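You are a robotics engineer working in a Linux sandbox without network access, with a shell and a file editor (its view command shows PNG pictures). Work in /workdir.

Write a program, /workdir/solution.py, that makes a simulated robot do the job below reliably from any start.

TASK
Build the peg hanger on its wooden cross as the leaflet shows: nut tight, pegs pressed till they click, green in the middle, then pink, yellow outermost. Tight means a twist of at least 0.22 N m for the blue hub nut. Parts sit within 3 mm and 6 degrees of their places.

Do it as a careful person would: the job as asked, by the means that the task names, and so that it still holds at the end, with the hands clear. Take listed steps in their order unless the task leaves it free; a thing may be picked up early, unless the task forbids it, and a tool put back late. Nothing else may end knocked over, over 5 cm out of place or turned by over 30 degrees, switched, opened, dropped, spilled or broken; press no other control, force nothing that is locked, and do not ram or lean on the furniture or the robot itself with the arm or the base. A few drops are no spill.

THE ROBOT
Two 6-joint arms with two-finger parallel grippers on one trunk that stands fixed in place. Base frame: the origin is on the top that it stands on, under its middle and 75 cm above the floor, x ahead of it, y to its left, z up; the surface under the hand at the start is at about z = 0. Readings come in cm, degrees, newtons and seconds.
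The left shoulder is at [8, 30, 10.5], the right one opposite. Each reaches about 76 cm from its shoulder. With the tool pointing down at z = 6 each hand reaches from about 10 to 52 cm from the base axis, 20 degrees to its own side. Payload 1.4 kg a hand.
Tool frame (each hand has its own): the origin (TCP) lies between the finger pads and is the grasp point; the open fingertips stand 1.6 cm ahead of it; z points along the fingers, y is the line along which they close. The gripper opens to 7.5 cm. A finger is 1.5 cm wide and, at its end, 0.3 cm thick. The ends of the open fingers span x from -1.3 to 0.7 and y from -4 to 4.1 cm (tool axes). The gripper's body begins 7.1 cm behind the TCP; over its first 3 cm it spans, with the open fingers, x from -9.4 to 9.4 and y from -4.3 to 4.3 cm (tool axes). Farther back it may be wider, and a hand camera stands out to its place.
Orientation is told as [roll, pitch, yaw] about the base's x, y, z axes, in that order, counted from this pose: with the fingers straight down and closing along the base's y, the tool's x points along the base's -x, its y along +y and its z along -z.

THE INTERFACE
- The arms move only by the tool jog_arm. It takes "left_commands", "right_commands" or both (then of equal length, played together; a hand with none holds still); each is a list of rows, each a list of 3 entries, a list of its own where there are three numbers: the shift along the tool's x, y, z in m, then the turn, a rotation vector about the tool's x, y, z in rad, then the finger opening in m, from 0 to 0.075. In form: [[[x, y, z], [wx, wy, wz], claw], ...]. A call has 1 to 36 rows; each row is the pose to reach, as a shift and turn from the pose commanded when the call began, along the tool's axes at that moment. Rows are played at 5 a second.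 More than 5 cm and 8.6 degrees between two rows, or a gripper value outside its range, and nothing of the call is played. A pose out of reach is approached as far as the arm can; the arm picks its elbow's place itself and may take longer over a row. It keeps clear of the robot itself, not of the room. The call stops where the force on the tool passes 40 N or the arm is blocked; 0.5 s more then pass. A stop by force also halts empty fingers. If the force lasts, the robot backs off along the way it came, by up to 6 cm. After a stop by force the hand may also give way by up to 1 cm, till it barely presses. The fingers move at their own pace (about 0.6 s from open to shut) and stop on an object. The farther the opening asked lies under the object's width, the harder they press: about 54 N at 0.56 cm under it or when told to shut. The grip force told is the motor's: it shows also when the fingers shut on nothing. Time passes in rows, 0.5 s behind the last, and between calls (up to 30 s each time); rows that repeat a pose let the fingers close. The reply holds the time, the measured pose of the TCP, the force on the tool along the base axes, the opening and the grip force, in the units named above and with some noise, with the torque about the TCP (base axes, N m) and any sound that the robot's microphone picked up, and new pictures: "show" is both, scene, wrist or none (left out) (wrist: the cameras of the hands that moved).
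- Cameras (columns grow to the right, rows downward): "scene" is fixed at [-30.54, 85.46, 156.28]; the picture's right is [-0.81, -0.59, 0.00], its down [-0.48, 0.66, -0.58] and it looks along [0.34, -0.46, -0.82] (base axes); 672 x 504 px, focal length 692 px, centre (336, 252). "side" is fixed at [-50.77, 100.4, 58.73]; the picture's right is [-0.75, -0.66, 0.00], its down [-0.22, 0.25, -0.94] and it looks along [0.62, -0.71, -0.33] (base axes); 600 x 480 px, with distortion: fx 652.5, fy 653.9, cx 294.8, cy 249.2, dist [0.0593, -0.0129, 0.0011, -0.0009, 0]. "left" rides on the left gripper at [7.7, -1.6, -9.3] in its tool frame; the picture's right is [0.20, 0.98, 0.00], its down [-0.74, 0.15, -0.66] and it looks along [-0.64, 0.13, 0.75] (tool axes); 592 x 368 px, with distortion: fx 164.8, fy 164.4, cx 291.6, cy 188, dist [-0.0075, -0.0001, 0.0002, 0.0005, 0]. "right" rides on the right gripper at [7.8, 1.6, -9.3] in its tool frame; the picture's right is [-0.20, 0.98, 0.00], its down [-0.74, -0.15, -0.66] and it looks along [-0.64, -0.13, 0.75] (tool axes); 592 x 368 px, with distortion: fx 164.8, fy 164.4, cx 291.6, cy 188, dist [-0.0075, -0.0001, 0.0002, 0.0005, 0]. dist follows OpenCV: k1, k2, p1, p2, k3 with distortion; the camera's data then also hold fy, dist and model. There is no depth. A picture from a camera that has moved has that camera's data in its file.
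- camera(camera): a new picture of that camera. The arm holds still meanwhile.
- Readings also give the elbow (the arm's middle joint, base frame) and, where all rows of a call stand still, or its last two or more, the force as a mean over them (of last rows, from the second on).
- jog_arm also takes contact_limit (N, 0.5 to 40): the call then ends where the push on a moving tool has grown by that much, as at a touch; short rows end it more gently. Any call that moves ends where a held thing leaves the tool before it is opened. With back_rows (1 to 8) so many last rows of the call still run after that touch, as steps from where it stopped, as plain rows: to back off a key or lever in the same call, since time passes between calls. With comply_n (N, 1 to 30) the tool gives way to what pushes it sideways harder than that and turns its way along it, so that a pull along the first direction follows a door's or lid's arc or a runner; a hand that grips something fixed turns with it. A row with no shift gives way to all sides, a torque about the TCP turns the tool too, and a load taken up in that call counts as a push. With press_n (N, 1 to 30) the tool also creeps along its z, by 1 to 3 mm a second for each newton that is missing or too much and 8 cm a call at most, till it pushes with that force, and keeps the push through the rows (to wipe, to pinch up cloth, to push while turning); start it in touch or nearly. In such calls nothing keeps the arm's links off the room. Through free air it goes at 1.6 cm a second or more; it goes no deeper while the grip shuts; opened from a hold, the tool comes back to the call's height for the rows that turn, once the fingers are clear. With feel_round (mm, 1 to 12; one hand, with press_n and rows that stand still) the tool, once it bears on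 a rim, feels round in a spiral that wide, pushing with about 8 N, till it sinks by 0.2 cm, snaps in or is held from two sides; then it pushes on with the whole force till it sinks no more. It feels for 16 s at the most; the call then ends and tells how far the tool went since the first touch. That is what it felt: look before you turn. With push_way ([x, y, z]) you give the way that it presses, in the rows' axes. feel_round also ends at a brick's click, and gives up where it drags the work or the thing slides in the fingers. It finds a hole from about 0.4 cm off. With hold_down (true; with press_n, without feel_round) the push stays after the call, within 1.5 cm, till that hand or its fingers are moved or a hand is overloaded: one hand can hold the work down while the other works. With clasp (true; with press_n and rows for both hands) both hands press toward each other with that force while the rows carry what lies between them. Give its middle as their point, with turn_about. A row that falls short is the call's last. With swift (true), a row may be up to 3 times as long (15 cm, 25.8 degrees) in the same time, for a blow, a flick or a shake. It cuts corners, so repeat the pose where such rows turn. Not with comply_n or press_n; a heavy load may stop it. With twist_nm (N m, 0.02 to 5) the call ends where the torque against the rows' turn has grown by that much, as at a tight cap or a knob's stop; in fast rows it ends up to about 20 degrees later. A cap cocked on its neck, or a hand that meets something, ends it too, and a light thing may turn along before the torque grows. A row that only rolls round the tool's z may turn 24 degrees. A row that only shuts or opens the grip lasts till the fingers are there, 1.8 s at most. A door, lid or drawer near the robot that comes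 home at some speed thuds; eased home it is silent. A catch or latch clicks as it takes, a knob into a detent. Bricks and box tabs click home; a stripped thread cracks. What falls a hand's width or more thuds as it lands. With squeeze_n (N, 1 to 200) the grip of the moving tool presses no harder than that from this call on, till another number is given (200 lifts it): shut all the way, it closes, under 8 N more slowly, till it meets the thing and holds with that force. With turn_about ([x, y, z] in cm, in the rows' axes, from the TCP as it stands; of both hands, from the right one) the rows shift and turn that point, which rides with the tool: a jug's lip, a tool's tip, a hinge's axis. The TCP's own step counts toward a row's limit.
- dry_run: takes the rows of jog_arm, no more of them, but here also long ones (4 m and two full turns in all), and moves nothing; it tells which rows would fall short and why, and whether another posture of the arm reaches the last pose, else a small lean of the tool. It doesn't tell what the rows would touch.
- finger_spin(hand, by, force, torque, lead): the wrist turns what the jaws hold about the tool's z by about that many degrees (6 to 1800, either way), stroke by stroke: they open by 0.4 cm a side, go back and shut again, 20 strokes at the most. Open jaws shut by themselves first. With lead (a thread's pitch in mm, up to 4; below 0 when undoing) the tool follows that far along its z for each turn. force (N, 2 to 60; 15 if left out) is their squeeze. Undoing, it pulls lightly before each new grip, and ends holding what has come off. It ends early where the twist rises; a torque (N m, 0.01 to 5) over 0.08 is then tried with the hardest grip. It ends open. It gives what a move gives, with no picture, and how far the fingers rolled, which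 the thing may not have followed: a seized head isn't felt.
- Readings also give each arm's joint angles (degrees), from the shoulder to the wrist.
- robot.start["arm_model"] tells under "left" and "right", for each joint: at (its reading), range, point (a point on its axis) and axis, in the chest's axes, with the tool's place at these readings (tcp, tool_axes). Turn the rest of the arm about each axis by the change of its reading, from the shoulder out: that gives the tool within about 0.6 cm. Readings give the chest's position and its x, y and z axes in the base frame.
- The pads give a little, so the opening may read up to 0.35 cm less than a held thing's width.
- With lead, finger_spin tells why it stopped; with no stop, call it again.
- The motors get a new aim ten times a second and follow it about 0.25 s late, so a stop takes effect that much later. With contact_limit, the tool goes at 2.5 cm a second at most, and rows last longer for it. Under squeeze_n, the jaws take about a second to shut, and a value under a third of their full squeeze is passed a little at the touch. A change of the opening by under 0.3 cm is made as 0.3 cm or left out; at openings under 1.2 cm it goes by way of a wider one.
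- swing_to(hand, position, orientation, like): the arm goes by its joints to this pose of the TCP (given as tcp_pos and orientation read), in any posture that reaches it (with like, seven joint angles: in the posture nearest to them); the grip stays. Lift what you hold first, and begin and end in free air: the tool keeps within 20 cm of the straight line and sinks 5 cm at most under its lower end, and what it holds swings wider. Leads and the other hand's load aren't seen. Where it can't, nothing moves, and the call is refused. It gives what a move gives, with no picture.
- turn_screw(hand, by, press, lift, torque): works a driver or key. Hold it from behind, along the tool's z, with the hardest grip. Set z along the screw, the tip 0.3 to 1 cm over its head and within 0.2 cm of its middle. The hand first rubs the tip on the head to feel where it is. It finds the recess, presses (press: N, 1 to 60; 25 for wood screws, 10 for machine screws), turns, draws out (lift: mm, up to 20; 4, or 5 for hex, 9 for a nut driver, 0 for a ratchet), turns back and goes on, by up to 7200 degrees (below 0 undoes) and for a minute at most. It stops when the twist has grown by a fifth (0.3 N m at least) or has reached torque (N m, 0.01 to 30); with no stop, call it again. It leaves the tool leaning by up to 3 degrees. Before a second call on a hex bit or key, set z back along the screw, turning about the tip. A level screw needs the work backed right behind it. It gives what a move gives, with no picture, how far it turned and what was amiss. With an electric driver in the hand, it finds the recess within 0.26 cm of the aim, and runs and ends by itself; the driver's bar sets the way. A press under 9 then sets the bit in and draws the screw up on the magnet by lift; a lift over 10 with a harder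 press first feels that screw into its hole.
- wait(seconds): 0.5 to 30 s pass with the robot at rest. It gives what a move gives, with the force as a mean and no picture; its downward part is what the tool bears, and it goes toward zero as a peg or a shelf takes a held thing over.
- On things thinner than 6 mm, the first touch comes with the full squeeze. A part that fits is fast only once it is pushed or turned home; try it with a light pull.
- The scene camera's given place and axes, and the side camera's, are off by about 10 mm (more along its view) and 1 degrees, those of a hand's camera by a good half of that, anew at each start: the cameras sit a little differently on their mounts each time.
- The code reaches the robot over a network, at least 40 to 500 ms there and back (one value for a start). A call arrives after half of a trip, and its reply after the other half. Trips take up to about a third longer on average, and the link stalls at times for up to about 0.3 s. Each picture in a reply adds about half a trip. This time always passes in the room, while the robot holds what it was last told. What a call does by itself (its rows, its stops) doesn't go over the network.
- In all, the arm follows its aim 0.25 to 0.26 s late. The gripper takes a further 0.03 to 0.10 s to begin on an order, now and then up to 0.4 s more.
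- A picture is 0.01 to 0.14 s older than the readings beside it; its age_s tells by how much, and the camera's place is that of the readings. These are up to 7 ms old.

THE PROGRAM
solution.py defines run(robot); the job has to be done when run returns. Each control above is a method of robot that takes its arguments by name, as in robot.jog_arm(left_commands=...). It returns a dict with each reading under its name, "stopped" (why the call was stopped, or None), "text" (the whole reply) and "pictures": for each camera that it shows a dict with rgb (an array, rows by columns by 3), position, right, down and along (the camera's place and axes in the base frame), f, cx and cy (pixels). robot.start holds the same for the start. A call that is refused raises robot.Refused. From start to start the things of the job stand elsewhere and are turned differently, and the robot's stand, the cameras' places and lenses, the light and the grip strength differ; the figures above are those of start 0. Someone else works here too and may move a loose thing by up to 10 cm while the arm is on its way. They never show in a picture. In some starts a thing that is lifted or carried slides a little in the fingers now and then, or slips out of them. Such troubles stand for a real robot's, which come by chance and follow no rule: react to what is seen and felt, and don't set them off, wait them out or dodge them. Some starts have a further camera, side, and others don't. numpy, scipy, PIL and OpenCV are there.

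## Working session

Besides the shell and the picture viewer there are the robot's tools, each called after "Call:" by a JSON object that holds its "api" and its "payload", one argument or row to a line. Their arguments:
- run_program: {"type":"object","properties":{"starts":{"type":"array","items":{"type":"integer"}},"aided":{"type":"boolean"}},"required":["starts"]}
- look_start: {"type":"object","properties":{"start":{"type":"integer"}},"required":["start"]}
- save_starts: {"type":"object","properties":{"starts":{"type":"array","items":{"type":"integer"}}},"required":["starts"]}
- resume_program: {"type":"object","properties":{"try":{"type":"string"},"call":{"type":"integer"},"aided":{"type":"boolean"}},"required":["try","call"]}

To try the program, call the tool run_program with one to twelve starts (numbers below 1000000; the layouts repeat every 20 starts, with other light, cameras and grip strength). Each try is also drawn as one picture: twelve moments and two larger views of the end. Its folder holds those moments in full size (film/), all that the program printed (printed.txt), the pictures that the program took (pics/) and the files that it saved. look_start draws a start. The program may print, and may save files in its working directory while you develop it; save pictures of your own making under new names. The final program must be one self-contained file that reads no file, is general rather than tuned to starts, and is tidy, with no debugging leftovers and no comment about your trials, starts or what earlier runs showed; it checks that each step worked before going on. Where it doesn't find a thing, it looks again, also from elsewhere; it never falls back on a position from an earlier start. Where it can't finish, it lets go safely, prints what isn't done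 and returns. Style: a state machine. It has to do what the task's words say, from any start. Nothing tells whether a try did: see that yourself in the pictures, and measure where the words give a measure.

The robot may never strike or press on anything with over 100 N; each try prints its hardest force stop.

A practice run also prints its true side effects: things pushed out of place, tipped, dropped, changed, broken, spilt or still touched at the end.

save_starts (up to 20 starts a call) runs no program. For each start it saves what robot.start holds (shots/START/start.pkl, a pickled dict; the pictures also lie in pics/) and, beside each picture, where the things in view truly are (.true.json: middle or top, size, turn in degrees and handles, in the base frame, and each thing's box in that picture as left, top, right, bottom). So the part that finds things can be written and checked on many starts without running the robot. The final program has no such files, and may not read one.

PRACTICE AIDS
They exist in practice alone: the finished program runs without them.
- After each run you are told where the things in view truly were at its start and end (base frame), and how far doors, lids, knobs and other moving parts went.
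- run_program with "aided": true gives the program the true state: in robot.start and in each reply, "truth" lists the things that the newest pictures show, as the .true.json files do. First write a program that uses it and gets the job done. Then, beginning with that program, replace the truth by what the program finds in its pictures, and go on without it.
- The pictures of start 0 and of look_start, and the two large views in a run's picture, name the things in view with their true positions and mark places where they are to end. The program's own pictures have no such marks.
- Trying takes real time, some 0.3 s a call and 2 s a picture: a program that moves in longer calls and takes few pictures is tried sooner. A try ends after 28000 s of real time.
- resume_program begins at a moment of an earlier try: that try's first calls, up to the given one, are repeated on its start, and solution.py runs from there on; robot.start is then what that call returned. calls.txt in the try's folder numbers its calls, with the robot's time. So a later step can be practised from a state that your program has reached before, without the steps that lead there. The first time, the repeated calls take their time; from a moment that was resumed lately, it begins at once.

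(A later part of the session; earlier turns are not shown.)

```bash
cd /workdir; cat src/30_vision.py src/35_find.py
```

```text
# ---------------------------------------------------------------------------
# Vision: outlines of known shapes are matched to colour edges
# ---------------------------------------------------------------------------
# Per colour: mean and deviation of log(R/G), log(B/G) and log brightness.
COLOUR_MEAN = np.array([
    [0.23, -0.39, 4.72], [-0.06, 0.03, 4.38], [0.41, -0.46, 4.18], [-0.62, 0.50, 4.40],
    [0.04, -0.07, 5.00], [0.73, 0.21, 4.50], [0.26, -1.55, 4.45], [-0.72, -0.72, 4.05],
    [0.08, -0.10, 3.80]])
COLOUR_DEV = np.array([
    [0.05, 0.07, 0.30], [0.05, 0.05, 0.30], [0.08, 0.14, 0.50], [0.22, 0.12, 0.45],
    [0.04, 0.05, 0.38], [0.18, 0.14, 0.40], [0.08, 0.42, 0.40], [0.22, 0.22, 0.35],
    [0.06, 0.07, 0.33]])


def tint(rgb):
    log = np.log(rgb + 6.0)
    return np.stack([log[..., 0] - log[..., 1], log[..., 2] - log[..., 1],
                     np.log(rgb.mean(-1) + 6.0)], -1)


def sample(image, pixels):
    flat = pixels.reshape(-1, pixels.shape[-2], 2).astype(np.float32)
    out = cv2.remap(image, flat[..., 0], flat[..., 1], cv2.INTER_LINEAR, borderMode=cv2.BORDER_REPLICATE)
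    return out.reshape(pixels.shape[:-1] + image.shape[2:])


def trace(bodies, origin, rays):
    """Distance, colour and index of the body, a (shape, pose), that each ray meets first."""
    depth = np.full(len(rays), np.inf)
    colour, owner = np.full(len(rays), OTHER), np.full(len(rays), -1)
    for index, (shape, place) in enumerate(bodies):
        distance, solid = shape.cast(apply(inverse(place), origin), rays @ place[:3, :3])
        nearer = distance < depth
        depth[nearer], colour[nearer], owner[nearer] = distance[nearer], shape.colours[solid[nearer]], index
    return depth, colour, owner


class Picture:
    """An undistorted picture. `pose` is the camera's, in whatever frame the bodies are given."""

    def __init__(self, data, balance=None):
        self.focal = np.array([data['f'], data.get('fy', data['f'])])
        self.centre = np.array([data['cx'], data['cy']])
        rgb = np.asarray(data['rgb'], np.float32)
        self.size = np.array(rgb.shape[1::-1])
        if data.get('dist') is not None:
            k = np.array([[self.focal[0], 0, self.centre[0]], [0, self.focal[1], self.centre[1]], [0, 0, 1]])
            maps = cv2.initUndistortRectifyMap(k, np.asarray(data['dist'], float), None, k,
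                                               rgb.shape[1::-1], cv2.CV_32FC1)
            rgb = cv2.remap(rgb, *maps, cv2.INTER_CUBIC, borderMode=cv2.BORDER_REPLICATE).clip(0, 255)
        self.rgb = rgb
        axes = np.array([data['right'], data['down'], data['along']]).T
        self.told = pose(data['position'], Rotation.from_matrix(axes).as_matrix())
        self.pose, self.located, self.hands = self.told, False, []
        self.balance = np.zeros(3) if balance is None else balance

    def project(self, seen):
        """Pixels of points that are given in the camera's frame."""
        return seen[..., :2] / np.maximum(seen[..., 2:], 1e-3) * self.focal + self.centre

    def pixels(self, points):
        return self.project(apply(inverse(self.pose), points))

    def rays(self, pixels):
        flat = (pixels - self.centre) / self.focal
        return unit(np.concatenate([flat, np.ones_like(flat[..., :1])], -1)) @ self.pose[:3, :3].T

    def inside(self, pixels, margin=0):
        return ((pixels >= margin) & (pixels <= self.size - 1 - margin)).all(-1)

    def on_level(self, pixels, height):
        """Where the rays through these pixels meet a level plane."""
        rays, origin = self.rays(pixels), self.pose[:3, 3]
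        return origin + rays * ((height - origin[2]) / np.minimum(rays[..., 2:], -1e-3))

    def chances(self, rgb):
        """Chance of each colour class (the last: none of them) for these RGB values."""
        z = (tint(rgb)[..., None, :] - self.balance - COLOUR_MEAN) / COLOUR_DEV
        like = (1 + (z * z).sum(-1) / 8) ** -5.5 / COLOUR_DEV.prod(1) ** 0.5
        like = np.concatenate([like, np.full_like(like[..., :1], 0.02)], -1)
        return like / like.sum(-1, keepdims=True)

    def chance_map(self, step=1):
        """The same for every `step`-th pixel of the slightly smoothed picture."""
        rgb = cv2.GaussianBlur(self.rgb, None, 0.4 + 0.3 * step)[::step, ::step]
        return np.concatenate([self.chances(rows).astype(np.float32) for rows in np.array_split(rgb, 16)])

    def render(self, bodies, pixels):
        return trace(bodies, self.pose[:3, 3], self.rays(pixels))

    def marks(self, bodies, step):
        """A grid of pixels with the point, colour and body that the model shows at each."""
        pixels = np.stack(np.meshgrid(*(np.arange(step / 2, n, step) for n in self.size)), -1).reshape(-1, 2)
        depth, colour, owner = self.render(bodies, pixels)
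        hit = owner >= 0
        return pixels[hit], self.pose[:3, 3] + self.rays(pixels[hit]) * depth[hit, None], colour[hit], owner[hit]

    def rebalance(self, bodies):
        """Take the colour cast and exposure from where mat, table and fingers should show."""
        pixels, _, colour, _ = self.marks(bodies, 12)
        off = tint(sample(self.rgb, pixels)) - COLOUR_MEAN[np.minimum(colour, DARK)]
        casts = [np.median(off[colour == c], 0) if (colour == c).sum() > 25 else self.balance
                 for c in (MAT, TABLE, DARK)]
        self.balance = np.clip(np.median(casts, 0), (-0.15, -0.2, -0.6), (0.15, 0.2, 0.6))

    def outline(self, bodies, index, spacing):
        """Visible outline of one body: edge point numbers, pixels, outward normals, both colours."""
        shape, place = bodies[index]
        to_camera = inverse(self.pose) @ place
        facing = shape.normals @ inverse(to_camera)[:3, 3] > shape.offsets
        ids = np.flatnonzero(facing[shape.edges[:, 2]] != facing[shape.edges[:, 3]])
        seen = apply(to_camera, shape.points[ids])
        pixels = self.project(seen)
        keep = np.flatnonzero((seen[:, 2] > 1.5) & self.inside(pixels, 4))
        cells = np.c_[pixels[keep] // spacing, shape.edges[ids[keep], 4]].astype(int) @ [1, 1000, 1000000]
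        keep = keep[np.unique(cells, return_index=True)[1]]
        ids, seen, pixels = ids[keep], seen[keep], pixels[keep]
        along = self.project(seen + 0.01 * shape.tangents[ids] @ to_camera[:3, :3].T) - pixels
        normals = unit(np.c_[along[:, 1], -along[:, 0]] + 1e-12)
        behind = np.where(facing[shape.edges[ids, 2]], shape.edges[ids, 3], shape.edges[ids, 2])
        front = shape.edges[ids, 2] + shape.edges[ids, 3] - behind
        outward = (shape.normals[front] + shape.normals[behind]) @ to_camera[:3, :3].T
        grazing = unit(np.cross(seen, shape.tangents[ids] @ to_camera[:3, :3].T))
        grazing *= np.sign((grazing * outward).sum(1))[:, None]
        normals *= np.sign(((self.project(seen + 0.01 * grazing) - pixels) * normals).sum(1))[:, None]
        probes = pixels[:, None] + np.array([-2.0, -0.4, 0.4, 2.2])[:, None] * normals[:, None]
        depth, colour, owner = (a.reshape(-1, 4) for a in self.render(bodies, probes.reshape(-1, 2)))
        range_ = np.linalg.norm(seen, axis=1)
        own = shape.colours[shape.edges[ids, 4]]
        keep = ((owner[:, 1] == index) & (colour[:, 0] == own) & (colour[:, 1] == own)
                & (colour[:, 2] != own) & (colour[:, 3] == colour[:, 2]) & (depth[:, 2] > range_ - 0.6)
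                & (depth[:, 1] > range_ - 2.0) & ((own != WHITE) | (colour[:, 2] != OTHER)))
        return ids[keep], pixels[keep], normals[keep], own[keep], colour[keep, 2]

    def sharpness(self, bodies):
        """Information that the outline of the first body would give about its pose."""
        shape, place = bodies[0]
        ids, pixels, normals, _, _ = self.outline(bodies, 0, 3)
        _, slope = self.misses(place, np.zeros(6), shape.points[ids], pixels, normals)
        return slope.T @ slope * 10 / (len(ids) + 30)

    def misses(self, frame, x, points, pixels, normals):
        """By how many pixels points, twisted by `x` in a frame, miss their edges; and the slope of that."""
        to_camera = inverse(self.pose) @ frame
        spokes = points @ from_twist(x)[:3, :3].T
        seen = apply(to_camera, spokes + x[:3])
        scaled = normals * self.focal / seen[:, 2:]
        pull = np.c_[scaled, -(scaled * seen[:, :2]).sum(1) / seen[:, 2]] @ to_camera[:3, :3]
        return ((self.project(seen) - pixels) * normals).sum(1), np.hstack([pull, np.cross(spokes, pull)])

    def match(self, bodies, index, reach, spacing=4):
        """Seek each outline point's edge within `reach` pixels. Weight 0 marks a miss."""
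        ids, pixels, normals, inner, outer = self.outline(bodies, index, spacing)
        count = len(ids)
        if not count:
            return ids, pixels, normals, np.zeros(0)
        half = int(np.ceil(reach * 2))
        steps = np.arange(-half - 5, half + 6) / 2
        line = pixels[:, None] + steps[:, None] * normals[:, None]
        side = normals[:, None, ::-1] * [1, -1]
        rgb = sum(sample(self.rgb, line + k * side) for k in (-1, 0, 1)) / 3
        rgb = ndimage.uniform_filter1d(rgb, 3, axis=1, mode='nearest'), rgb
        chance, rows = self.chances(rgb[0]), np.arange(count)
        is_inner = chance[rows, :, inner]
        is_outer = np.where((outer == OTHER)[:, None], 1 - is_inner, chance[rows, :, outer])
        before, after = slice(1, -9), slice(9, -1)
        score = (np.maximum(is_inner[:, before] - is_inner[:, after], 0)
                 * (0.25 + 0.75 * np.maximum(is_outer[:, after] - is_outer[:, before], 0)))
        jump = np.linalg.norm(rgb[0][:, 7:-3] - rgb[0][:, 3:-7], axis=2)
        best = (score * np.sqrt(jump) * (1 - 0.4 * (steps[5:-5] / max(reach, 3)) ** 2)).argmax(1)
        window = rgb[1][rows[:, None], best[:, None] + np.arange(11)]
        contrast = np.linalg.norm(window[:, :2].mean(1) - window[:, -2:].mean(1), axis=1)
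        light = (window + 12) ** 1.4
        a, b = light[:, :2].mean(1, keepdims=True), light[:, -2:].mean(1, keepdims=True)
        cover = ((light[:, 2:9] - b) * (a - b)).sum(2) / (((a - b) ** 2).sum(2) + 1)
        offset = steps[5 + best] + 0.5 * cover.clip(-0.15, 1.15).sum(1) - 1.75
        weight = np.where(score[rows, best] > 0.12, np.minimum(score[rows, best] * 2, 1), 0)
        return ids, pixels + offset[:, None] * normals, normals, weight * np.minimum(contrast / 20, 1)


class Fit:
    """Pose of a rigid group of bodies that best explains the pictures.

    views: (picture, the other bodies in it). The prior is `place`, known as well as `info`
    says about the axes of `frame`. The first `traced` bodies of the group are matched.
    """

    def __init__(self, views, group, place, info, frame=None, reaches=(8, 4, 2.5), traced=1,
                 spacing=3, start=None):
        frame = place if frame is None else frame
        rest = inverse(frame) @ place
        x = np.zeros(6) if start is None else to_twist(inverse(frame) @ start @ inverse(rest))
        for reach in reaches:
            now, found = frame @ from_twist(x) @ rest, []
            for picture, others in views:
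                bodies = [(shape, now @ local) for shape, local in group] + others
                parts = [picture.match(bodies, k, reach, spacing) for k in range(traced)]
                points = np.vstack([apply(rest @ group[k][1], group[k][0].points[part[0]])
                                    for k, part in enumerate(parts)])
                _, pixels, normals, weight = (np.concatenate(column) for column in zip(*parts))
                found.append((picture, (points, pixels, normals), weight))
            weight = np.concatenate([weight for _, _, weight in found])
            for scale in np.geomspace(max(reach / 2, 0.7), max(reach / 8, 0.45), 5):
                misses = [picture.misses(frame, x, *matched) for picture, matched, _ in found]
                miss, slope = (np.concatenate(column) for column in zip(*misses))
                trust = weight / (1 + (miss / scale) ** 2) ** 1.5 / max(scale, 0.8) ** 2
                self.info = info + slope.T @ (slope * trust[:, None])
                x = x - np.linalg.solve(self.info, slope.T @ (trust * miss) + info @ x)
        self.place = from_twist(to_twist(frame @ from_twist(x) @ rest))
        self.hits = int(((weight > 0.1) & (np.abs(miss) < 1.0)).sum())
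        self.count, self.support = len(miss), self.hits / max(len(miss), 1)
        self.precision = self.hits / max((weight > 0.1).sum(), 1)
        self.score = ((weight > 0.1) * np.exp(-(miss / 2) ** 2)).sum() / (self.count + 15)
        self.good = self.support > 0.5 and self.hits > 15
        self.absent = self.support < 0.3 and self.count > 30
# ---------------------------------------------------------------------------
# Vision: finding things without a close guess
# ---------------------------------------------------------------------------
def board_guesses(pictures, count=4):
    """Likely poses of the board in the robot's frame, from the colours around its outline."""
    marks = [((x, y, MAT_TOP), MAT) for x in np.linspace(-11.5, 11.5, 7) for y in np.linspace(-34, 34, 18)
             if abs(y) > 14 or abs(x) > 5]
    marks += [((x, y, 0), TABLE) for x in (-19, -15.5, 15.3) for y in np.linspace(-36, 36, 19)]
    marks += [((x, y, 0), TABLE) for x in np.linspace(-14, 6, 8) for y in (-42, -38, 38, 42)]
    marks += [((x, y, HUB_TOP), BLUE) for r in (1.5, 3.5) for x, y in arc(0, 0, r)]
    marks += [(apply(q, (r, 0, z)), WOOD) for q in QUARTERS for r in (6, 8.5, 11) for z in (3, 6.5)]
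    points, colours = np.array([m[0] for m in marks], float), np.array([m[1] for m in marks])
    grid = np.array(list(itertools.product(np.arange(20, 48, 1.25), np.arange(-22, 28, 1.25))))
    maps = [cv2.GaussianBlur(p.chance_map(2), None, 1.5) for p in pictures]
    scored = []
    for yaw in np.arange(-30, 31, 3):
        world = points @ rot(EZ, yaw).T + np.c_[grid, 0 * grid[:, 0]][:, None]
        score = np.zeros(len(grid))
        for picture, chance in zip(pictures, maps):
            pixels = picture.pixels(world)
            shown = picture.inside(pixels, 1)
            cell = np.where(shown[..., None], pixels / 2, 0).astype(int)
            here = chance[cell[..., 1], cell[..., 0]]
            right = np.take_along_axis(here, colours[None, :, None], 2)[..., 0]
            wrong = here[..., :WHITE].sum(2) - right
            score += (shown * (right - 1.5 * wrong)).sum(1)
        scored += [(s, x, y, yaw) for s, (x, y) in zip(score, grid)]
    guesses = []
    for _, x, y, yaw in sorted(scored, reverse=True)[:2000]:
        place = pose((x, y, 0), rot(EZ, yaw))
        if len(guesses) < count and all(max(np.divide(gap(place, g), (3, 7))) > 1 for g in guesses):
            guesses.append(place)
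    return guesses


def colour_search(picture, others, place, info, seed):
    """Pose of the board near `place` whose colours agree best with the picture.

    `info` tells how well `place` is known, about the axes of the frame that it is given in.
    """
    random, doubt = np.random.default_rng(seed), np.linalg.inv(info)
    chance = picture.chance_map(2)
    pixels, _, _, _ = picture.marks(others, 2)
    chance[tuple((pixels[:, ::-1] / 2).astype(int).T)] = 0
    worth = 2 * chance - chance[..., :WHITE].sum(2, keepdims=True)
    to_camera, best = inverse(picture.pose), np.zeros((1, 6))
    for count, scale, blur in ((6000, 1.0, 5), (2500, 0.4, 4), (2000, 0.2, 2.5), (1500, 0.1, 1.5)):
        now = from_twist(best[0]) @ place
        _, points, colour, _ = picture.marks([(BOARD, now), (HUB, now), (ROOM, now)], 7)
        chosen = np.concatenate([random.permutation(np.flatnonzero(colour == c))[:n]
                                 for c, n in ((TABLE, 100), (MAT, 150), (WOOD, 100), (BLUE, 50))])
        points = apply(inverse(from_twist(best[0])), points[chosen])
        twists = best[random.integers(len(best), size=count)] + scale * random.multivariate_normal(
            np.zeros(6), doubt, count)
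        turns = to_camera[:3, :3] @ Rotation.from_rotvec(twists[:, 3:]).as_matrix()
        pixels = picture.project(points @ turns.transpose(0, 2, 1) + apply(to_camera, twists[:, None, :3]))
        shown = picture.inside(pixels, 1)
        cell = np.where(shown[..., None], pixels / 2, 0).astype(int)
        smooth = ndimage.gaussian_filter(worth, (blur, blur, 0))
        score = (shown * smooth[cell[..., 1], cell[..., 0], colour[chosen]]).sum(1)
        best = twists[np.argsort(((twists @ info) * twists).sum(1) - score)[:25]]
    return from_twist(best[0]) @ place


class Evidence:
    """Where one picture shows a colour that the known bodies don't account for."""
    STEP = 3

    def __init__(self, picture, bodies, colour):
        self.picture = picture
        grid = np.stack(np.meshgrid(*(np.arange(0.0, n, self.STEP) for n in picture.size)), -1)
        depth, shown, _ = (a.reshape(grid.shape[:2]) for a in picture.render(bodies, grid.reshape(-1, 2)))
        self.depth = ndimage.median_filter(depth, 3)
        chance = picture.chance_map()
        self.worth = chance[..., colour] + chance[..., BLUE:DARK].sum(2) - 1
        rows, columns = (np.round(np.arange(n) / self.STEP).astype(int).clip(0, m - 1)
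                         for n, m in zip(self.worth.shape, shown.shape))
        taken = ndimage.binary_dilation(np.isin(shown, (colour, DARK, OTHER)))[rows][:, columns]
        self.worth[taken] = np.minimum(self.worth[taken], 0)
        self.ground = self.depth[rows][:, columns]

    def seeds(self):
        """Rays that show the colour, and where they end on the known bodies."""
        rows, columns = np.nonzero(ndimage.binary_opening(self.worth > 0.5, np.ones((2, 2))) & (self.ground < 75))
        rays = self.picture.rays(np.c_[columns, rows])
        ends = self.picture.pose[:3, 3] + rays * self.ground[rows, columns, None]
        return rays[rays[:, 2] < -0.2], ends[rays[:, 2] < -0.2]

    def vote(self, points, worth):
        """The worth at each of these points; nothing where it is hidden or out of the picture."""
        pixels = self.picture.pixels(points)
        shown = self.picture.inside(pixels, 2)
        pixels[~shown] = 0
        cell = np.round(pixels).astype(int)
        shown &= np.linalg.norm(points - self.picture.pose[:3, 3], axis=-1) < self.ground[cell[..., 1], cell[..., 0]] + 0.3
        return shown * sample(worth, pixels)

    def strike(self, points, radius):
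        """Forget what shows within `radius` cm of these points."""
        mask = np.zeros(self.worth.shape, np.uint8)
        for x, y, z in apply(inverse(self.picture.pose), points):
            if z > 3:
                centre = self.picture.project(np.array([x, y, z]))
                cv2.circle(mask, np.round(centre).astype(int).tolist(), int(radius * self.picture.focal[0] / z + 1.5), 1, -1)
        self.worth[mask > 0] = np.minimum(self.worth[mask > 0], 0)


def part_guess(kind, evidence, random):
    """The pose of a part of this kind that covers the most of the colour left; None without any."""
    rays, ends = (np.vstack(a) for a in zip(*(e.seeds() for e in evidence)))
    if len(rays) < 20:
        return None
    core, rests, count = kind.core - kind.middle, np.array(kind.rests), 5000
    tilts = random.normal(size=(count, 3)) * random.choice((0.03, 0.15, 1.0), (count, 1)) * (1, 1, 0)
    turns = (Rotation.from_rotvec(tilts) * Rotation.from_rotvec(random.uniform(-np.pi, np.pi, (count, 1)) * EZ)
             ).as_matrix() @ rests[random.integers(-4, len(rests), count).clip(0)]
    spokes, seeds = core @ turns.transpose(0, 2, 1), random.integers(len(rays), size=count)
    anchors = spokes[np.arange(count), random.integers(len(core), size=count)]
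    heights = anchors[:, 2] - spokes[:, :, 2].min(1) + random.uniform(0.3, 1.6, count)
    middles = ends[seeds] + rays[seeds] * (heights / rays[seeds, 2])[:, None] - anchors
    for blur, scatter in ((2.5, 0.7), (1.8, 0.4), (1.2, 0.25), (0.8, 0.12), (0.8, 0)):
        points = core @ turns.transpose(0, 2, 1) + middles[:, None]
        score = sum(e.vote(points, cv2.GaussianBlur(e.worth, None, blur)).mean(1) for e in evidence)
        score += 0.3 * (turns[:, 2] @ kind.ups.T).max(1)
        order = np.argsort(-score)
        best = order[np.linalg.norm(middles[order] - middles[order[0]], axis=1) < 4][:25]
        chosen = np.r_[best, random.choice(best, 700)]
        noise = random.normal(size=(len(chosen), 6)) * scatter * (np.arange(len(chosen)) >= len(best))[:, None]
        middles, turns = middles[chosen] + noise[:, :3], Rotation.from_rotvec(noise[:, 3:] / 4).as_matrix() @ turns[chosen]
    return pose(middles[0], turns[0]) @ pose(-kind.middle)


def fit_part(kind, pictures, bodies, place, info, frame=None, reaches=(8, 4, 2.5), start=None):
    """Fit one part, among other bodies, to pictures that are posed in the board's frame."""
    return Fit([(picture, bodies + picture.hands) for picture in pictures], [(kind.shape, pose())],
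               place, info, frame, reaches, spacing=2, start=start)


def settled(kind, place, bodies):
    """The nearest pose in which a part rests on what lies under it."""
    own = kind.shape.points[::2]
    ceiling = apply(place, own)[:, 2] + 0.5
    up = place[:3, :3] @ kind.ups[(kind.ups @ place[2, :3]).argmax()]
    place = turned(place, apply(place, kind.middle), np.cross(up, EZ) + 1e-9, angle(up, EZ))
    for _ in range(3):
        points, middle = apply(place, own), apply(place, kind.middle)
        rays = unit(points - middle - 300 * EZ)
        floor = middle[2] + 300 + rays[:, 2] * trace(bodies, middle + 300 * EZ, rays)[0]
        floor = np.where(floor < ceiling, floor, floor.clip(max=MAT_TOP)).clip(0) + 0.05
        rises = np.c_[np.ones(len(own)), np.cross(points - middle, EZ)[:, :2]]
        x = optimize.linprog((1, 0, 0), -rises, points[:, 2] - floor, bounds=[(None, None)] + [(-0.2, 0.2)] * 2).x
        place = pose(middle) @ from_twist(np.r_[0, 0, x, 0]) @ pose(-middle) @ place
    return place


def levelled(kind, place):
    """A pose rolled about the part's long axis till one of the faces that it rests on looks down."""
    rolled = (turned(place, apply(place, kind.middle), place[:3, :3] @ kind.axis, roll)
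              for roll in sorted(range(-45, 46, 3), key=abs))
    return max(rolled, key=lambda like: round(kind.restfulness(like), 6))


def best_likeness(kind, pictures, bodies, place, trusted=False):
    """The best fit among the poses in which a loose part looks much as it does at `place`.

    Poses at rest are preferred. A `trusted` place is preferred too, and its height is kept.
    """
    def fit(start, rests):
        info = spread((0.5, 0.5, 0.05), (1, 1, 6)) if rests or trusted else spread(0.5, 6)
        new = fit_part(kind, pictures, bodies, start, info, pose(apply(start, kind.middle)), (4, 2) if rests else (5, 2.5))
        same = trusted and gap(nearest_alike(kind, new.place, place), place)[1] < 25
        return new.score + 0.03 * (rests + same) + 0.05 * min(new.place[2, 2], 0) + 0.3 * kind.restfulness(new.place), new

    fits = sorted((fit(levelled(kind, place @ like), False) for like in kind.likes), key=lambda pair: -pair[0])
    fits += [fit(settled(kind, new.place, bodies), True) for _, new in fits[:4]]
    return max(fits, key=lambda pair: pair[0])[1]


def find_parts(kind, count, pictures, bodies):
    """Poses of up to `count` parts of this kind that the pictures show besides the known bodies."""
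    evidence = [Evidence(picture, bodies + picture.hands, kind.colour) for picture in pictures]
    random, found = np.random.default_rng(len(bodies)), []
    for _ in range(count + 4):
        guess = part_guess(kind, evidence, random) if len(found) < count else None
        if guess is None:
            break
        fit = best_likeness(kind, pictures, bodies + [(kind.shape, place) for place in found], guess)
        core = apply(fit.place, kind.core)[None]
        votes = sorted(e.vote(core, e.worth).mean() for e in evidence)
        real = fit.support > 0.55 and fit.hits > 30 and votes[-2] > 0.2
        if real:
            found.append(fit.place)
        for e in evidence:
            e.strike(apply(fit.place if real else guess, kind.core), 1.0 if real else 0.5)
    return found
```

```bash
cd /workdir; cat src/40_hand.py
```

```text
# ---------------------------------------------------------------------------
# One arm with its gripper and camera
# ---------------------------------------------------------------------------
LINK_BALLS, ARMS_APART, IN_THE_OPEN, OPEN, SHUT = 12, 2.5, 1.3, 7.5, 0.0


class Trouble(Exception):
    """A step went wrong; the state machine decides how to go on."""


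class NoWay(Trouble):
    """A hand can't get to a pose; it is still in free air."""


class Hand:
    def __init__(self, cell, side):
        self.cell, self.side = cell, side
        start = cell.readings
        chest = pose(start['chest position'], np.array(start['chest axes']).T)
        self.shoulder = chest @ pose((*start['arm_model'][side]['point'][0][:2], 0))
        self.home = np.array([40.0 if side == 'left' else -40.0, -10, 85, 80, 0, 0])
        self.lens = Picture(start['pictures'][side])
        self.mount = inverse(self.read()) @ self.lens.told
        self.mount_info, self.balance = spread(0.6, 0.6), np.zeros(3)
        self.calibration, self.bias, self.command = None, np.eye(4), self.read()
        self.opening, self.shot = OPEN, start['pictures'][side]
        self.part, self.grip = None, None
        self.shunned = []  # tool poses at which something has gone wrong

    # --- where it is -------------------------------------------------------
    def reading(self, name):
        return self.cell.readings[f'{self.side}_{name}']

    def read(self):
        turn = Rotation.from_euler('xyz', self.reading('orientation'), degrees=True).as_matrix()
        return pose(self.reading('tcp_pos'), turn @ TOOL_DOWN)

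    def joints(self):
        return joints_for(inverse(self.shoulder) @ self.read())

    def tool(self):
        return self.calibration.tool(self.joints()) @ self.bias

    def joints_at(self, tools):
        return self.calibration.joints(tools @ inverse(self.bias))

    def held(self):
        return self.tool() @ self.grip

    def holds(self, width):
        """Whether its fingers are shut on something about this wide."""
        return self.opening == SHUT and -0.4 < self.reading('width') - width < 0.3

    def gripper(self):
        return gripper_shape(round(self.reading('width'), 2))

    def bodies(self):
        """Gripper and links as they show in pictures."""
        return [(self.gripper(), self.tool())] + list(zip(LINKS, self.calibration.frames(self.joints())))

    def load(self, tool):
        return [(self.part.kind.shape, tool @ self.grip)] if self.part else []

    def balls(self, joints, width, loaded=False):
        """Centres (poses by balls by 3) and radii of the balls that cover hand, camera and links."""
        frames, (lens, back) = self.calibration.frames(joints), apply(self.mount, np.outer((-1.2, -3.2), EZ))
        bracket = [(*(back * (share, share, 1)), 1.3) for share in (0.25, 0.6)]
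        balls = [gripper_balls(round(width, 1)), [(*lens, 1.7), (*back, 1.7)], bracket]
        if loaded and self.part:
            own = np.array(self.part.kind.balls, float)
            balls.append(np.c_[apply(self.grip, own[:, :3]), own[:, 3]])
        balls, at = np.vstack(balls), [f[:, None, :3, 3] for f in frames]
        links = [at[k] + (at[k + 1] - at[k]) * s for k in (1, 2, 3) for s in (0.1, 0.4, 0.7, 1)]
        centres = np.concatenate([balls[:, :3] @ frames[6][:, :3, :3].transpose(0, 2, 1) + at[6]] + links, 1)
        return centres, np.r_[balls[:, 3], np.full(LINK_BALLS, 4.8)]

    def free(self, joints, obstacles, width, loaded=False, rises=(0,)):
        """Free space (cm) around each ball at each of these joint readings, and the balls' radii."""
        centres, radii = self.balls(joints, width, loaded)
        free = np.min([obstacles.distance(centres + rise * EZ) for rise in rises], 0)
        foot = self.calibration.base()[:3, 3] - np.outer((0, 4, 8), EZ)
        own = np.concatenate([centres[:, -LINK_BALLS:-LINK_BALLS + 4], np.tile(foot, (len(joints), 1, 1))], 1)
        near = np.linalg.norm(centres[:, :-LINK_BALLS, None] - own[:, None], axis=3).min(2) - 5.2
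        free[:, :-LINK_BALLS] = np.minimum(free[:, :-LINK_BALLS], near)
        return free - radii, radii

    def apart(self, joints, width, other_joints=None):
        """Least room to spare toward the other arm, as it stands or at each of `other_joints`."""
        other = self.cell.other(self)
        centres, radii = self.balls(joints, width, True)
        theirs, sizes = other.balls(other.joints()[None] if other_joints is None else other_joints,
                                    other.reading('width'), True)
        mine, big = ((r > 1) | (np.arange(len(r)) % 6 == 0) for r in (radii, sizes))
        both = radii[mine, None] + sizes[big] + self.cell.arms_apart
        return np.min([(np.linalg.norm(centres[:, mine, None] - there[big], axis=3) - both).min((1, 2))
                       for there in theirs], 0)

    def clearance(self, joints, obstacles, width, other_joints=None):
        """Least free space at each of these joint readings, with its load and the other arm."""
        return np.minimum(self.free(joints, obstacles, width, True)[0].min(1), self.apart(joints, width, other_joints))

    def spare(self, tools, obstacles, width):
        """Least free space on the way down to each pose; finger tips may come nearer than the rest."""
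        joints = self.joints_at(tools)
        free, radii = self.free(joints, obstacles, width, rises=(0, 1, 2.2, 3.5))
        free = (free * np.where(radii < 0.2, 6, np.where(radii < 1.2, 2, 1))).min(1)
        return np.minimum(free, self.apart(joints, width, self.cell.other(self).home[None]))

    def effort(self, tools, force=0):
        """Cost of working at each pose, lifting off it and pressing down there; inf where it can't."""
        lean = np.degrees(np.arccos(np.clip(-tools[..., 2, 2], -1, 1)))
        costs, upright = np.full(lean.shape, np.inf), lean < 62
        joints = self.joints_at(tools[upright])
        room = np.min([leeway(joints), 1.5 + leeway(self.joints_at(shifted(tools[upright], 1.6 * EZ))),
                       2 + leeway(joints + force * flex(joints, 0.8 * EZ))], 0)
        stretch = (65 - joints[:, 2]).clip(0) / 25
        costs[upright] = np.where(room > 2, lean[upright] / 30 + 5 / np.maximum(room, 2) + stretch, np.inf)
        for tool in self.shunned:
            off = ((tools - tool) ** 2).sum(-2)
            costs += 3 * np.exp(-off[..., :3].sum(-1) / 0.3 - off[..., 3] / 4)
        return costs

    def raised(self, tool, rise):
        """The pose `rise` above a pose, leaning outward by as little as the arm's reach asks for."""
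        tips = apply(tool, (0, 0, 1.2))
        axis = np.cross(tips - self.calibration.base()[:3, 3], EZ)
        tools = shifted(np.array([turned(tool, tips, axis, lean) for lean in range(0, 31, 2)]), rise * EZ)
        return tools[np.minimum(leeway(self.joints_at(tools)), 1).argmax()]

    def in_the_open(self, tool, rise):
        """The lowest pose, `rise` or more above a pose, in which the hand has room all round."""
        tools = np.array([self.raised(tool, rise + more) for more in range(8)])
        joints = self.joints_at(tools)
        free = self.free(np.nan_to_num(joints), self.cell.obstacles(), self.opening, True)[0].min(1)
        return tools[np.where(leeway(joints) > -0.9, np.minimum(free, IN_THE_OPEN), -np.inf).argmax()]

    # --- seeing ------------------------------------------------------------
    def picture(self):
        """The newest picture of its camera, posed in the tool's frame."""
        if self.shot is None:
            self.jog([np.zeros(6)], [self])
        picture = Picture(self.shot, self.balance)
        picture.pose = self.mount
        return picture

    def find_mount(self):
        """Correct the camera's place on the hand by the outline of the fingers."""
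        picture, fits = self.picture(), []
        for shift in ((0, 0, 0), (0.8, 0, 0), (-0.8, 0, 0), (0, 0.8, 0), (0, -0.8, 0)):
            fits.append(Fit([(picture, [])], [(self.gripper(), pose())], pose(), self.mount_info, self.mount,
                            (20, 12, 6, 3, 2), start=pose(shift)))
            if fits[-1].support > 0.85:
                break
        fit = max(fits, key=lambda f: f.support)
        if fit.support > 0.6:
            self.mount, self.mount_info = inverse(fit.place) @ self.mount, fit.info
        return fit.support > 0.6

    def look(self, lost=False):
        """Take a picture, locate the tool by the board in it, and pose it in the board's frame."""
        picture, joints, other = self.picture(), self.joints(), self.cell.other(self)
        forecast, info = inverse(self.calibration.tool(joints)), self.calibration.info(joints)
        own = [(self.gripper(), pose())] + self.load(pose())
        group = self.cell.bodies() + other.bodies() + other.load(other.tool())
        fit, start = None, forecast
        for attempt in range(3 if lost else 2):
            if lost:
                start = colour_search(picture, own, forecast, info / 1.5, attempt)
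            picture.rebalance(own + [(shape, start @ place) for shape, place in group])
            reaches = (16, 10, 6, 3, 2) if lost or attempt else (7, 3.5, 2)
            new = Fit([(picture, own)], group, forecast, info, pose(), reaches, start=start)
            fit = new if fit is None or new.hits > fit.hits else fit
            if fit.support > 0.7:
                break
        wanted = 0.7 if lost else 0.35 if fit.precision > 0.85 else 0.5
        picture.located = fit.support > wanted and fit.hits > (200 if lost else 35)
        if picture.located:
            self.calibration.learn(joints, inverse(fit.place), fit.info)
            self.bias = inverse(fit.place @ self.calibration.tool(joints))
            self.balance = picture.balance
        picture.pose, picture.hands = self.tool() @ self.mount, self.bodies() + other.bodies()
        self.shot = None
        return picture

    # --- moving ------------------------------------------------------------
    def jog(self, twists, show=(), **options):
        """Play rows that count from the commanded pose; returns whether a twist ended them.

        The hands in `show` take a picture afterwards.
        """
        def rows(hand):
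            return [[(x[:3] / 100).tolist(), x[3:].tolist(), hand.opening / 100] for x in np.array(twists) * (hand is self)]

        commands = {f'{hand.side}_commands': rows(hand) for hand in (self, *show)}
        reply = self.cell.call('jog_arm', show='wrist' if show else 'none', **commands, **options)
        self.command = self.command @ from_twist(twists[-1])
        if reply['stopped'] or 'out of reach' in reply['text']:
            self.command = self.read()
        if 'meet the other arm' in reply['text']:
            self.cell.arms_apart = min(self.cell.arms_apart + ARMS_APART, 4 * ARMS_APART)
            raise NoWay('the arms have come too near each other')
        stopped = reply['stopped']
        if stopped and not ('twist_nm' in options and 'torque grew' in stopped):
            raise Trouble(stopped)
        return bool(stopped)

    def ease(self):
        """Take back what the command lies beyond something that holds the hand up; False if nothing does."""
        length, turn = gap(self.command, self.read())
        if length < 1.6 and turn < 5:
            return False
        count = 2 + int(max(length / 2, turn / 5))
        self.jog(np.outer(np.linspace(0, 1, count)[1:], to_twist(inverse(self.command) @ self.read())))
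        return True

    def play(self, path, show=(), **options):
        """Run through these joint readings; returns whether a twist ended that."""
        if np.isnan(path).any():
            raise NoWay(f'a pose is out of the {self.side} hand\'s reach')
        targets = list(self.shoulder @ chain(np.vstack([path] + [path[-1]] * bool(show)))[-1])
        while targets:
            back = inverse(self.read())
            twists = [to_twist(back @ target) for target in targets[:36]]
            twists[1:] = itertools.takewhile(lambda x: np.linalg.norm(x[3:]) < 2.6, twists[1:])
            targets = targets[len(twists):]
            if self.jog(twists, () if targets else show, **options):
                return True
        return False

    def glide(self, target, step=1.5, show=(), **options):
        """Move straight to a true pose of the tool, `step` cm a row."""
        now = self.tool()
        length, turn = gap(now, target)
        count, twist = int(max(length / step, turn / 5)) + 1, to_twist(inverse(now) @ target)
        tools = np.array([now @ from_twist(twist * k / count) for k in range(1, count + 1)])
        self.play(self.joints_at(tools), show, **options)

    def settle(self, target, tolerance):
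        """Correct what the soft joints have left of a move; returns the shift that is still missing."""
        for _ in range(3):
            if gap(self.tool(), target)[0] > tolerance and gap(self.command, self.read())[0] < 1.2:
                self.glide(target)
        return target[:3, 3] - self.tool()[:3, 3]

    def fingers(self, opening, squeeze=200):
        self.opening = opening
        self.jog([np.zeros(6)], squeeze_n=squeeze)

    def push(self, point, forces, until=lambda: False):
        """Bear straight down at a point with each force in turn, then take the force off again."""
        joints = self.joints()
        give, borne = flex(joints, apply(inverse(self.tool()), point)), 0
        for force in [*forces, 0]:
            if force and until():
                continue
            ramp = np.linspace(borne, force, 2 + int(abs(force - borne) / 4))
            tools = chain(joints + np.outer(np.r_[ramp, force], give))[-1]
            self.jog([to_twist(inverse(tools[0]) @ tool) for tool in tools[1:]])
            borne = force

    def exits(self, joints, obstacles, width):
        """The stops that lead up from these joint readings into the open, and ever higher ways on from there.

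        They go straight up at first, then by the shoulder.
        """
        tool = self.calibration.tool(joints)
        stops = self.joints_at(np.array([self.raised(tool, rise) for rise in (2.5, 5, 7.5)]))
        stops = [joints] + list(stops[leeway(stops) > -0.9])
        lifts = [stops[-1] - lift * np.eye(6)[1] for lift in (8, 16, 27, 40)]
        stops += [stop for stop in lifts if stop[1] > JOINT_LOW[1]]
        first = np.minimum(self.free(np.array(stops), obstacles, width, True)[0].min(1), IN_THE_OPEN).argmax()
        return stops[:first + 1], [stops[first:k + 1] for k in range(first, len(stops))]

    def route(self, goal):
        """Joint readings, a row apart, that lead to `goal` clear of everything."""
        obstacles, width, best = self.cell.obstacles(), max(self.opening, self.reading('width')), None
        (leave, ups), (arrive, downs) = (self.exits(end, obstacles, width) for end in (self.joints(), goal))
        ends = self.clearance(np.array([leave[-1], arrive[-1]]), obstacles, width)
        pairs = sorted(itertools.product(ups, downs), key=lambda pair: len(pair[0] + pair[1]))
        for via, (up, down) in itertools.product(([], [self.home]), pairs):
            path = through(up + via + down[::-1])
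            steps = np.diff(self.balls(path, width, True)[0][:, :-LINK_BALLS], axis=0)
            way = np.r_[0, np.linalg.norm(steps, axis=2).max(1).cumsum()]
            wanted, least = (np.minimum(ends + slope * np.c_[way, way[-1] - way] - 0.2, most).min(1)
                             for slope, most in ((0.1, 2.5), (0.03, 1.3)))
            free = self.clearance(path, obstacles, width)
            margin = (free - wanted).min()
            if (free > least - 0.15).all() and (best is None or margin > best[0]):
                best = margin, up + via + down[::-1]
            if margin > -0.05:
                break
        if best is None:
            raise NoWay(f'the {self.side} hand finds no clear way')
        path = through(leave[:-1] + best[1] + arrive[-2::-1])
        tools, speeds = chain(path)[-1], np.clip(1 + self.clearance(path[1:], obstacles, width), 1.2, 4.0)
        steps = np.array([gap(a, b) for a, b in zip(tools, tools[1:])])
        rows = np.r_[0, np.maximum(steps[:, 0] / speeds, steps[:, 1] / 7).cumsum()]
        at = np.linspace(0, rows[-1], int(rows[-1]) + 2)[1:]
        return np.array([np.interp(at, rows, column) for column in path.T]).T

    def go(self, goal, show=()):
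        """Go to joint readings through free air, past the other arm as it stands."""
        self.bias = np.eye(4)
        if self.apart(goal[None], self.opening)[0] < 0:
            raise NoWay(f'the other arm is in the way of the {self.side} hand')
        self.play(np.vstack([self.route(goal), goal]), show)
        if self.ease():
            raise Trouble(f'the {self.side} arm has met something')
        if gap(self.tool(), self.calibration.tool(goal))[0] > 4:
            raise NoWay(f'the {self.side} hand has fallen short')

    def rest(self):
        """Draw back to its own side, above the table; the other hand goes first if it is in the way."""
        try:
            self.go(self.home)
        except NoWay:
            other = self.cell.other(self)
            other.go(other.home)
            self.go(self.home)

    def travel(self, target, show=()):
        """Go to a true pose of the tool; the other hand makes way if it has to."""
        goal = self.calibration.joints(target)
        if leeway(goal) < -0.9:
            raise NoWay(f'a pose is out of the {self.side} hand\'s reach')
        try:
            self.go(goal, show)
        except NoWay:
            self.cell.other(self).rest()
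            self.go(goal, show)

    # --- places to look from -----------------------------------------------
    def free_poses(self, tools, order, room, other_joints=None):
        """Those of the numbers in `order` whose poses it reaches with `room` cm to spare all round."""
        joints, obstacles, order = self.joints_at(tools), self.cell.obstacles(), np.array(order, int)
        for some in batches(order[leeway(joints[order]) > 4], 20):
            yield from some[self.clearance(joints[some], obstacles, self.opening, other_joints) > room]

    def view(self, spot, distance, roll=0, room=2.5):
        """Go to where the camera sees `spot` past the finger tips, and take a picture."""
        out = unit((spot - self.calibration.base()[:3, 3]) * (1, 1, 0))
        choices = [(tilt / 10 + abs(turn - roll) / 20 + (d - distance) / 2,
                    pose(spot, rot(np.cross(out, EZ), tilt) @ rot(EZ, heading(out) - turn) @ TOOL_DOWN) @ pose((0, 0, -d)))
                   for tilt in range(0, 61, 6) for turn in range(-100, 101, 20) for d in distance + np.arange(0, 13, 3)]
        costs, tools = (np.array(column) for column in zip(*choices))
        for k in self.free_poses(tools, np.argsort(costs, kind='stable'), room):
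            return self.travel(tools[k], [self])
        raise NoWay(f'the {self.side} hand finds no place to look from')

    def sharpness(self, tool, bodies):
        """Information about the first body's pose that its camera would give from a pose of the tool."""
        self.lens.pose = tool @ self.mount
        return self.lens.sharpness(bodies)

    def coverage(self, tools, spots):
        """How well (0 to 1) its camera sees each spot from each pose, and along which lines."""
        cameras = tools @ self.mount
        lines = spots - cameras[:, None, :3, 3]
        rays = unit(lines) @ cameras[:, :3, :3]
        shown = (np.abs(rays[..., :2]) < rays[..., 2:] * (1.55, 0.97)).all(-1)
        shown[shown] = np.isinf(gripper_shape(OPEN).cast(self.mount[:3, 3], rays[shown] @ self.mount[:3, :3].T)[0])
        return shown * np.clip((55 - np.linalg.norm(lines, axis=2)) / 30, 0, 1), unit(lines)

    def overviews(self):
        """Tool poses that it reaches well above its half of the table."""
        tools = []
        for x, y, z in itertools.product((-16, -10, -4, 2, 8), range(8, 45, 6), (15, 20)):
            at = np.array([x, y if self.side == 'left' else -y, z + 4 * (y < 15)])
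            out = (at - self.calibration.base()[:3, 3]) * (1, 1, 0)
            tools += [pose(at, rot(np.cross(out, EZ), lean) @ rot(EZ, heading(out) + roll) @ TOOL_DOWN)
                      for lean in (-12, 0, 15, 30) for roll in (-75, -35, 0, 35, 75)]
        return np.array(tools)[leeway(self.joints_at(np.array(tools))) > 5]

    def side_views(self):
        """Tool poses, about the origin, whose camera sees it from the side and beside the fingers."""
        tools = []
        for bearing, off, tilt in itertools.product(range(0, 360, 15), (45, -45), (0, 15, 30)):
            turn = rot(EZ, bearing + 180 + off) @ rot(EY, -tilt) @ TOOL_DOWN
            tools += [pose(distance * way - turn @ self.mount[:3, 3], turn)
                      for way in (rot(EZ, bearing) @ rot(EY, -rise) @ EX for rise in (12, 22, 32, 42))
                      for distance in (20, 24, 28, 33, 40)]
        return np.array(tools)
```

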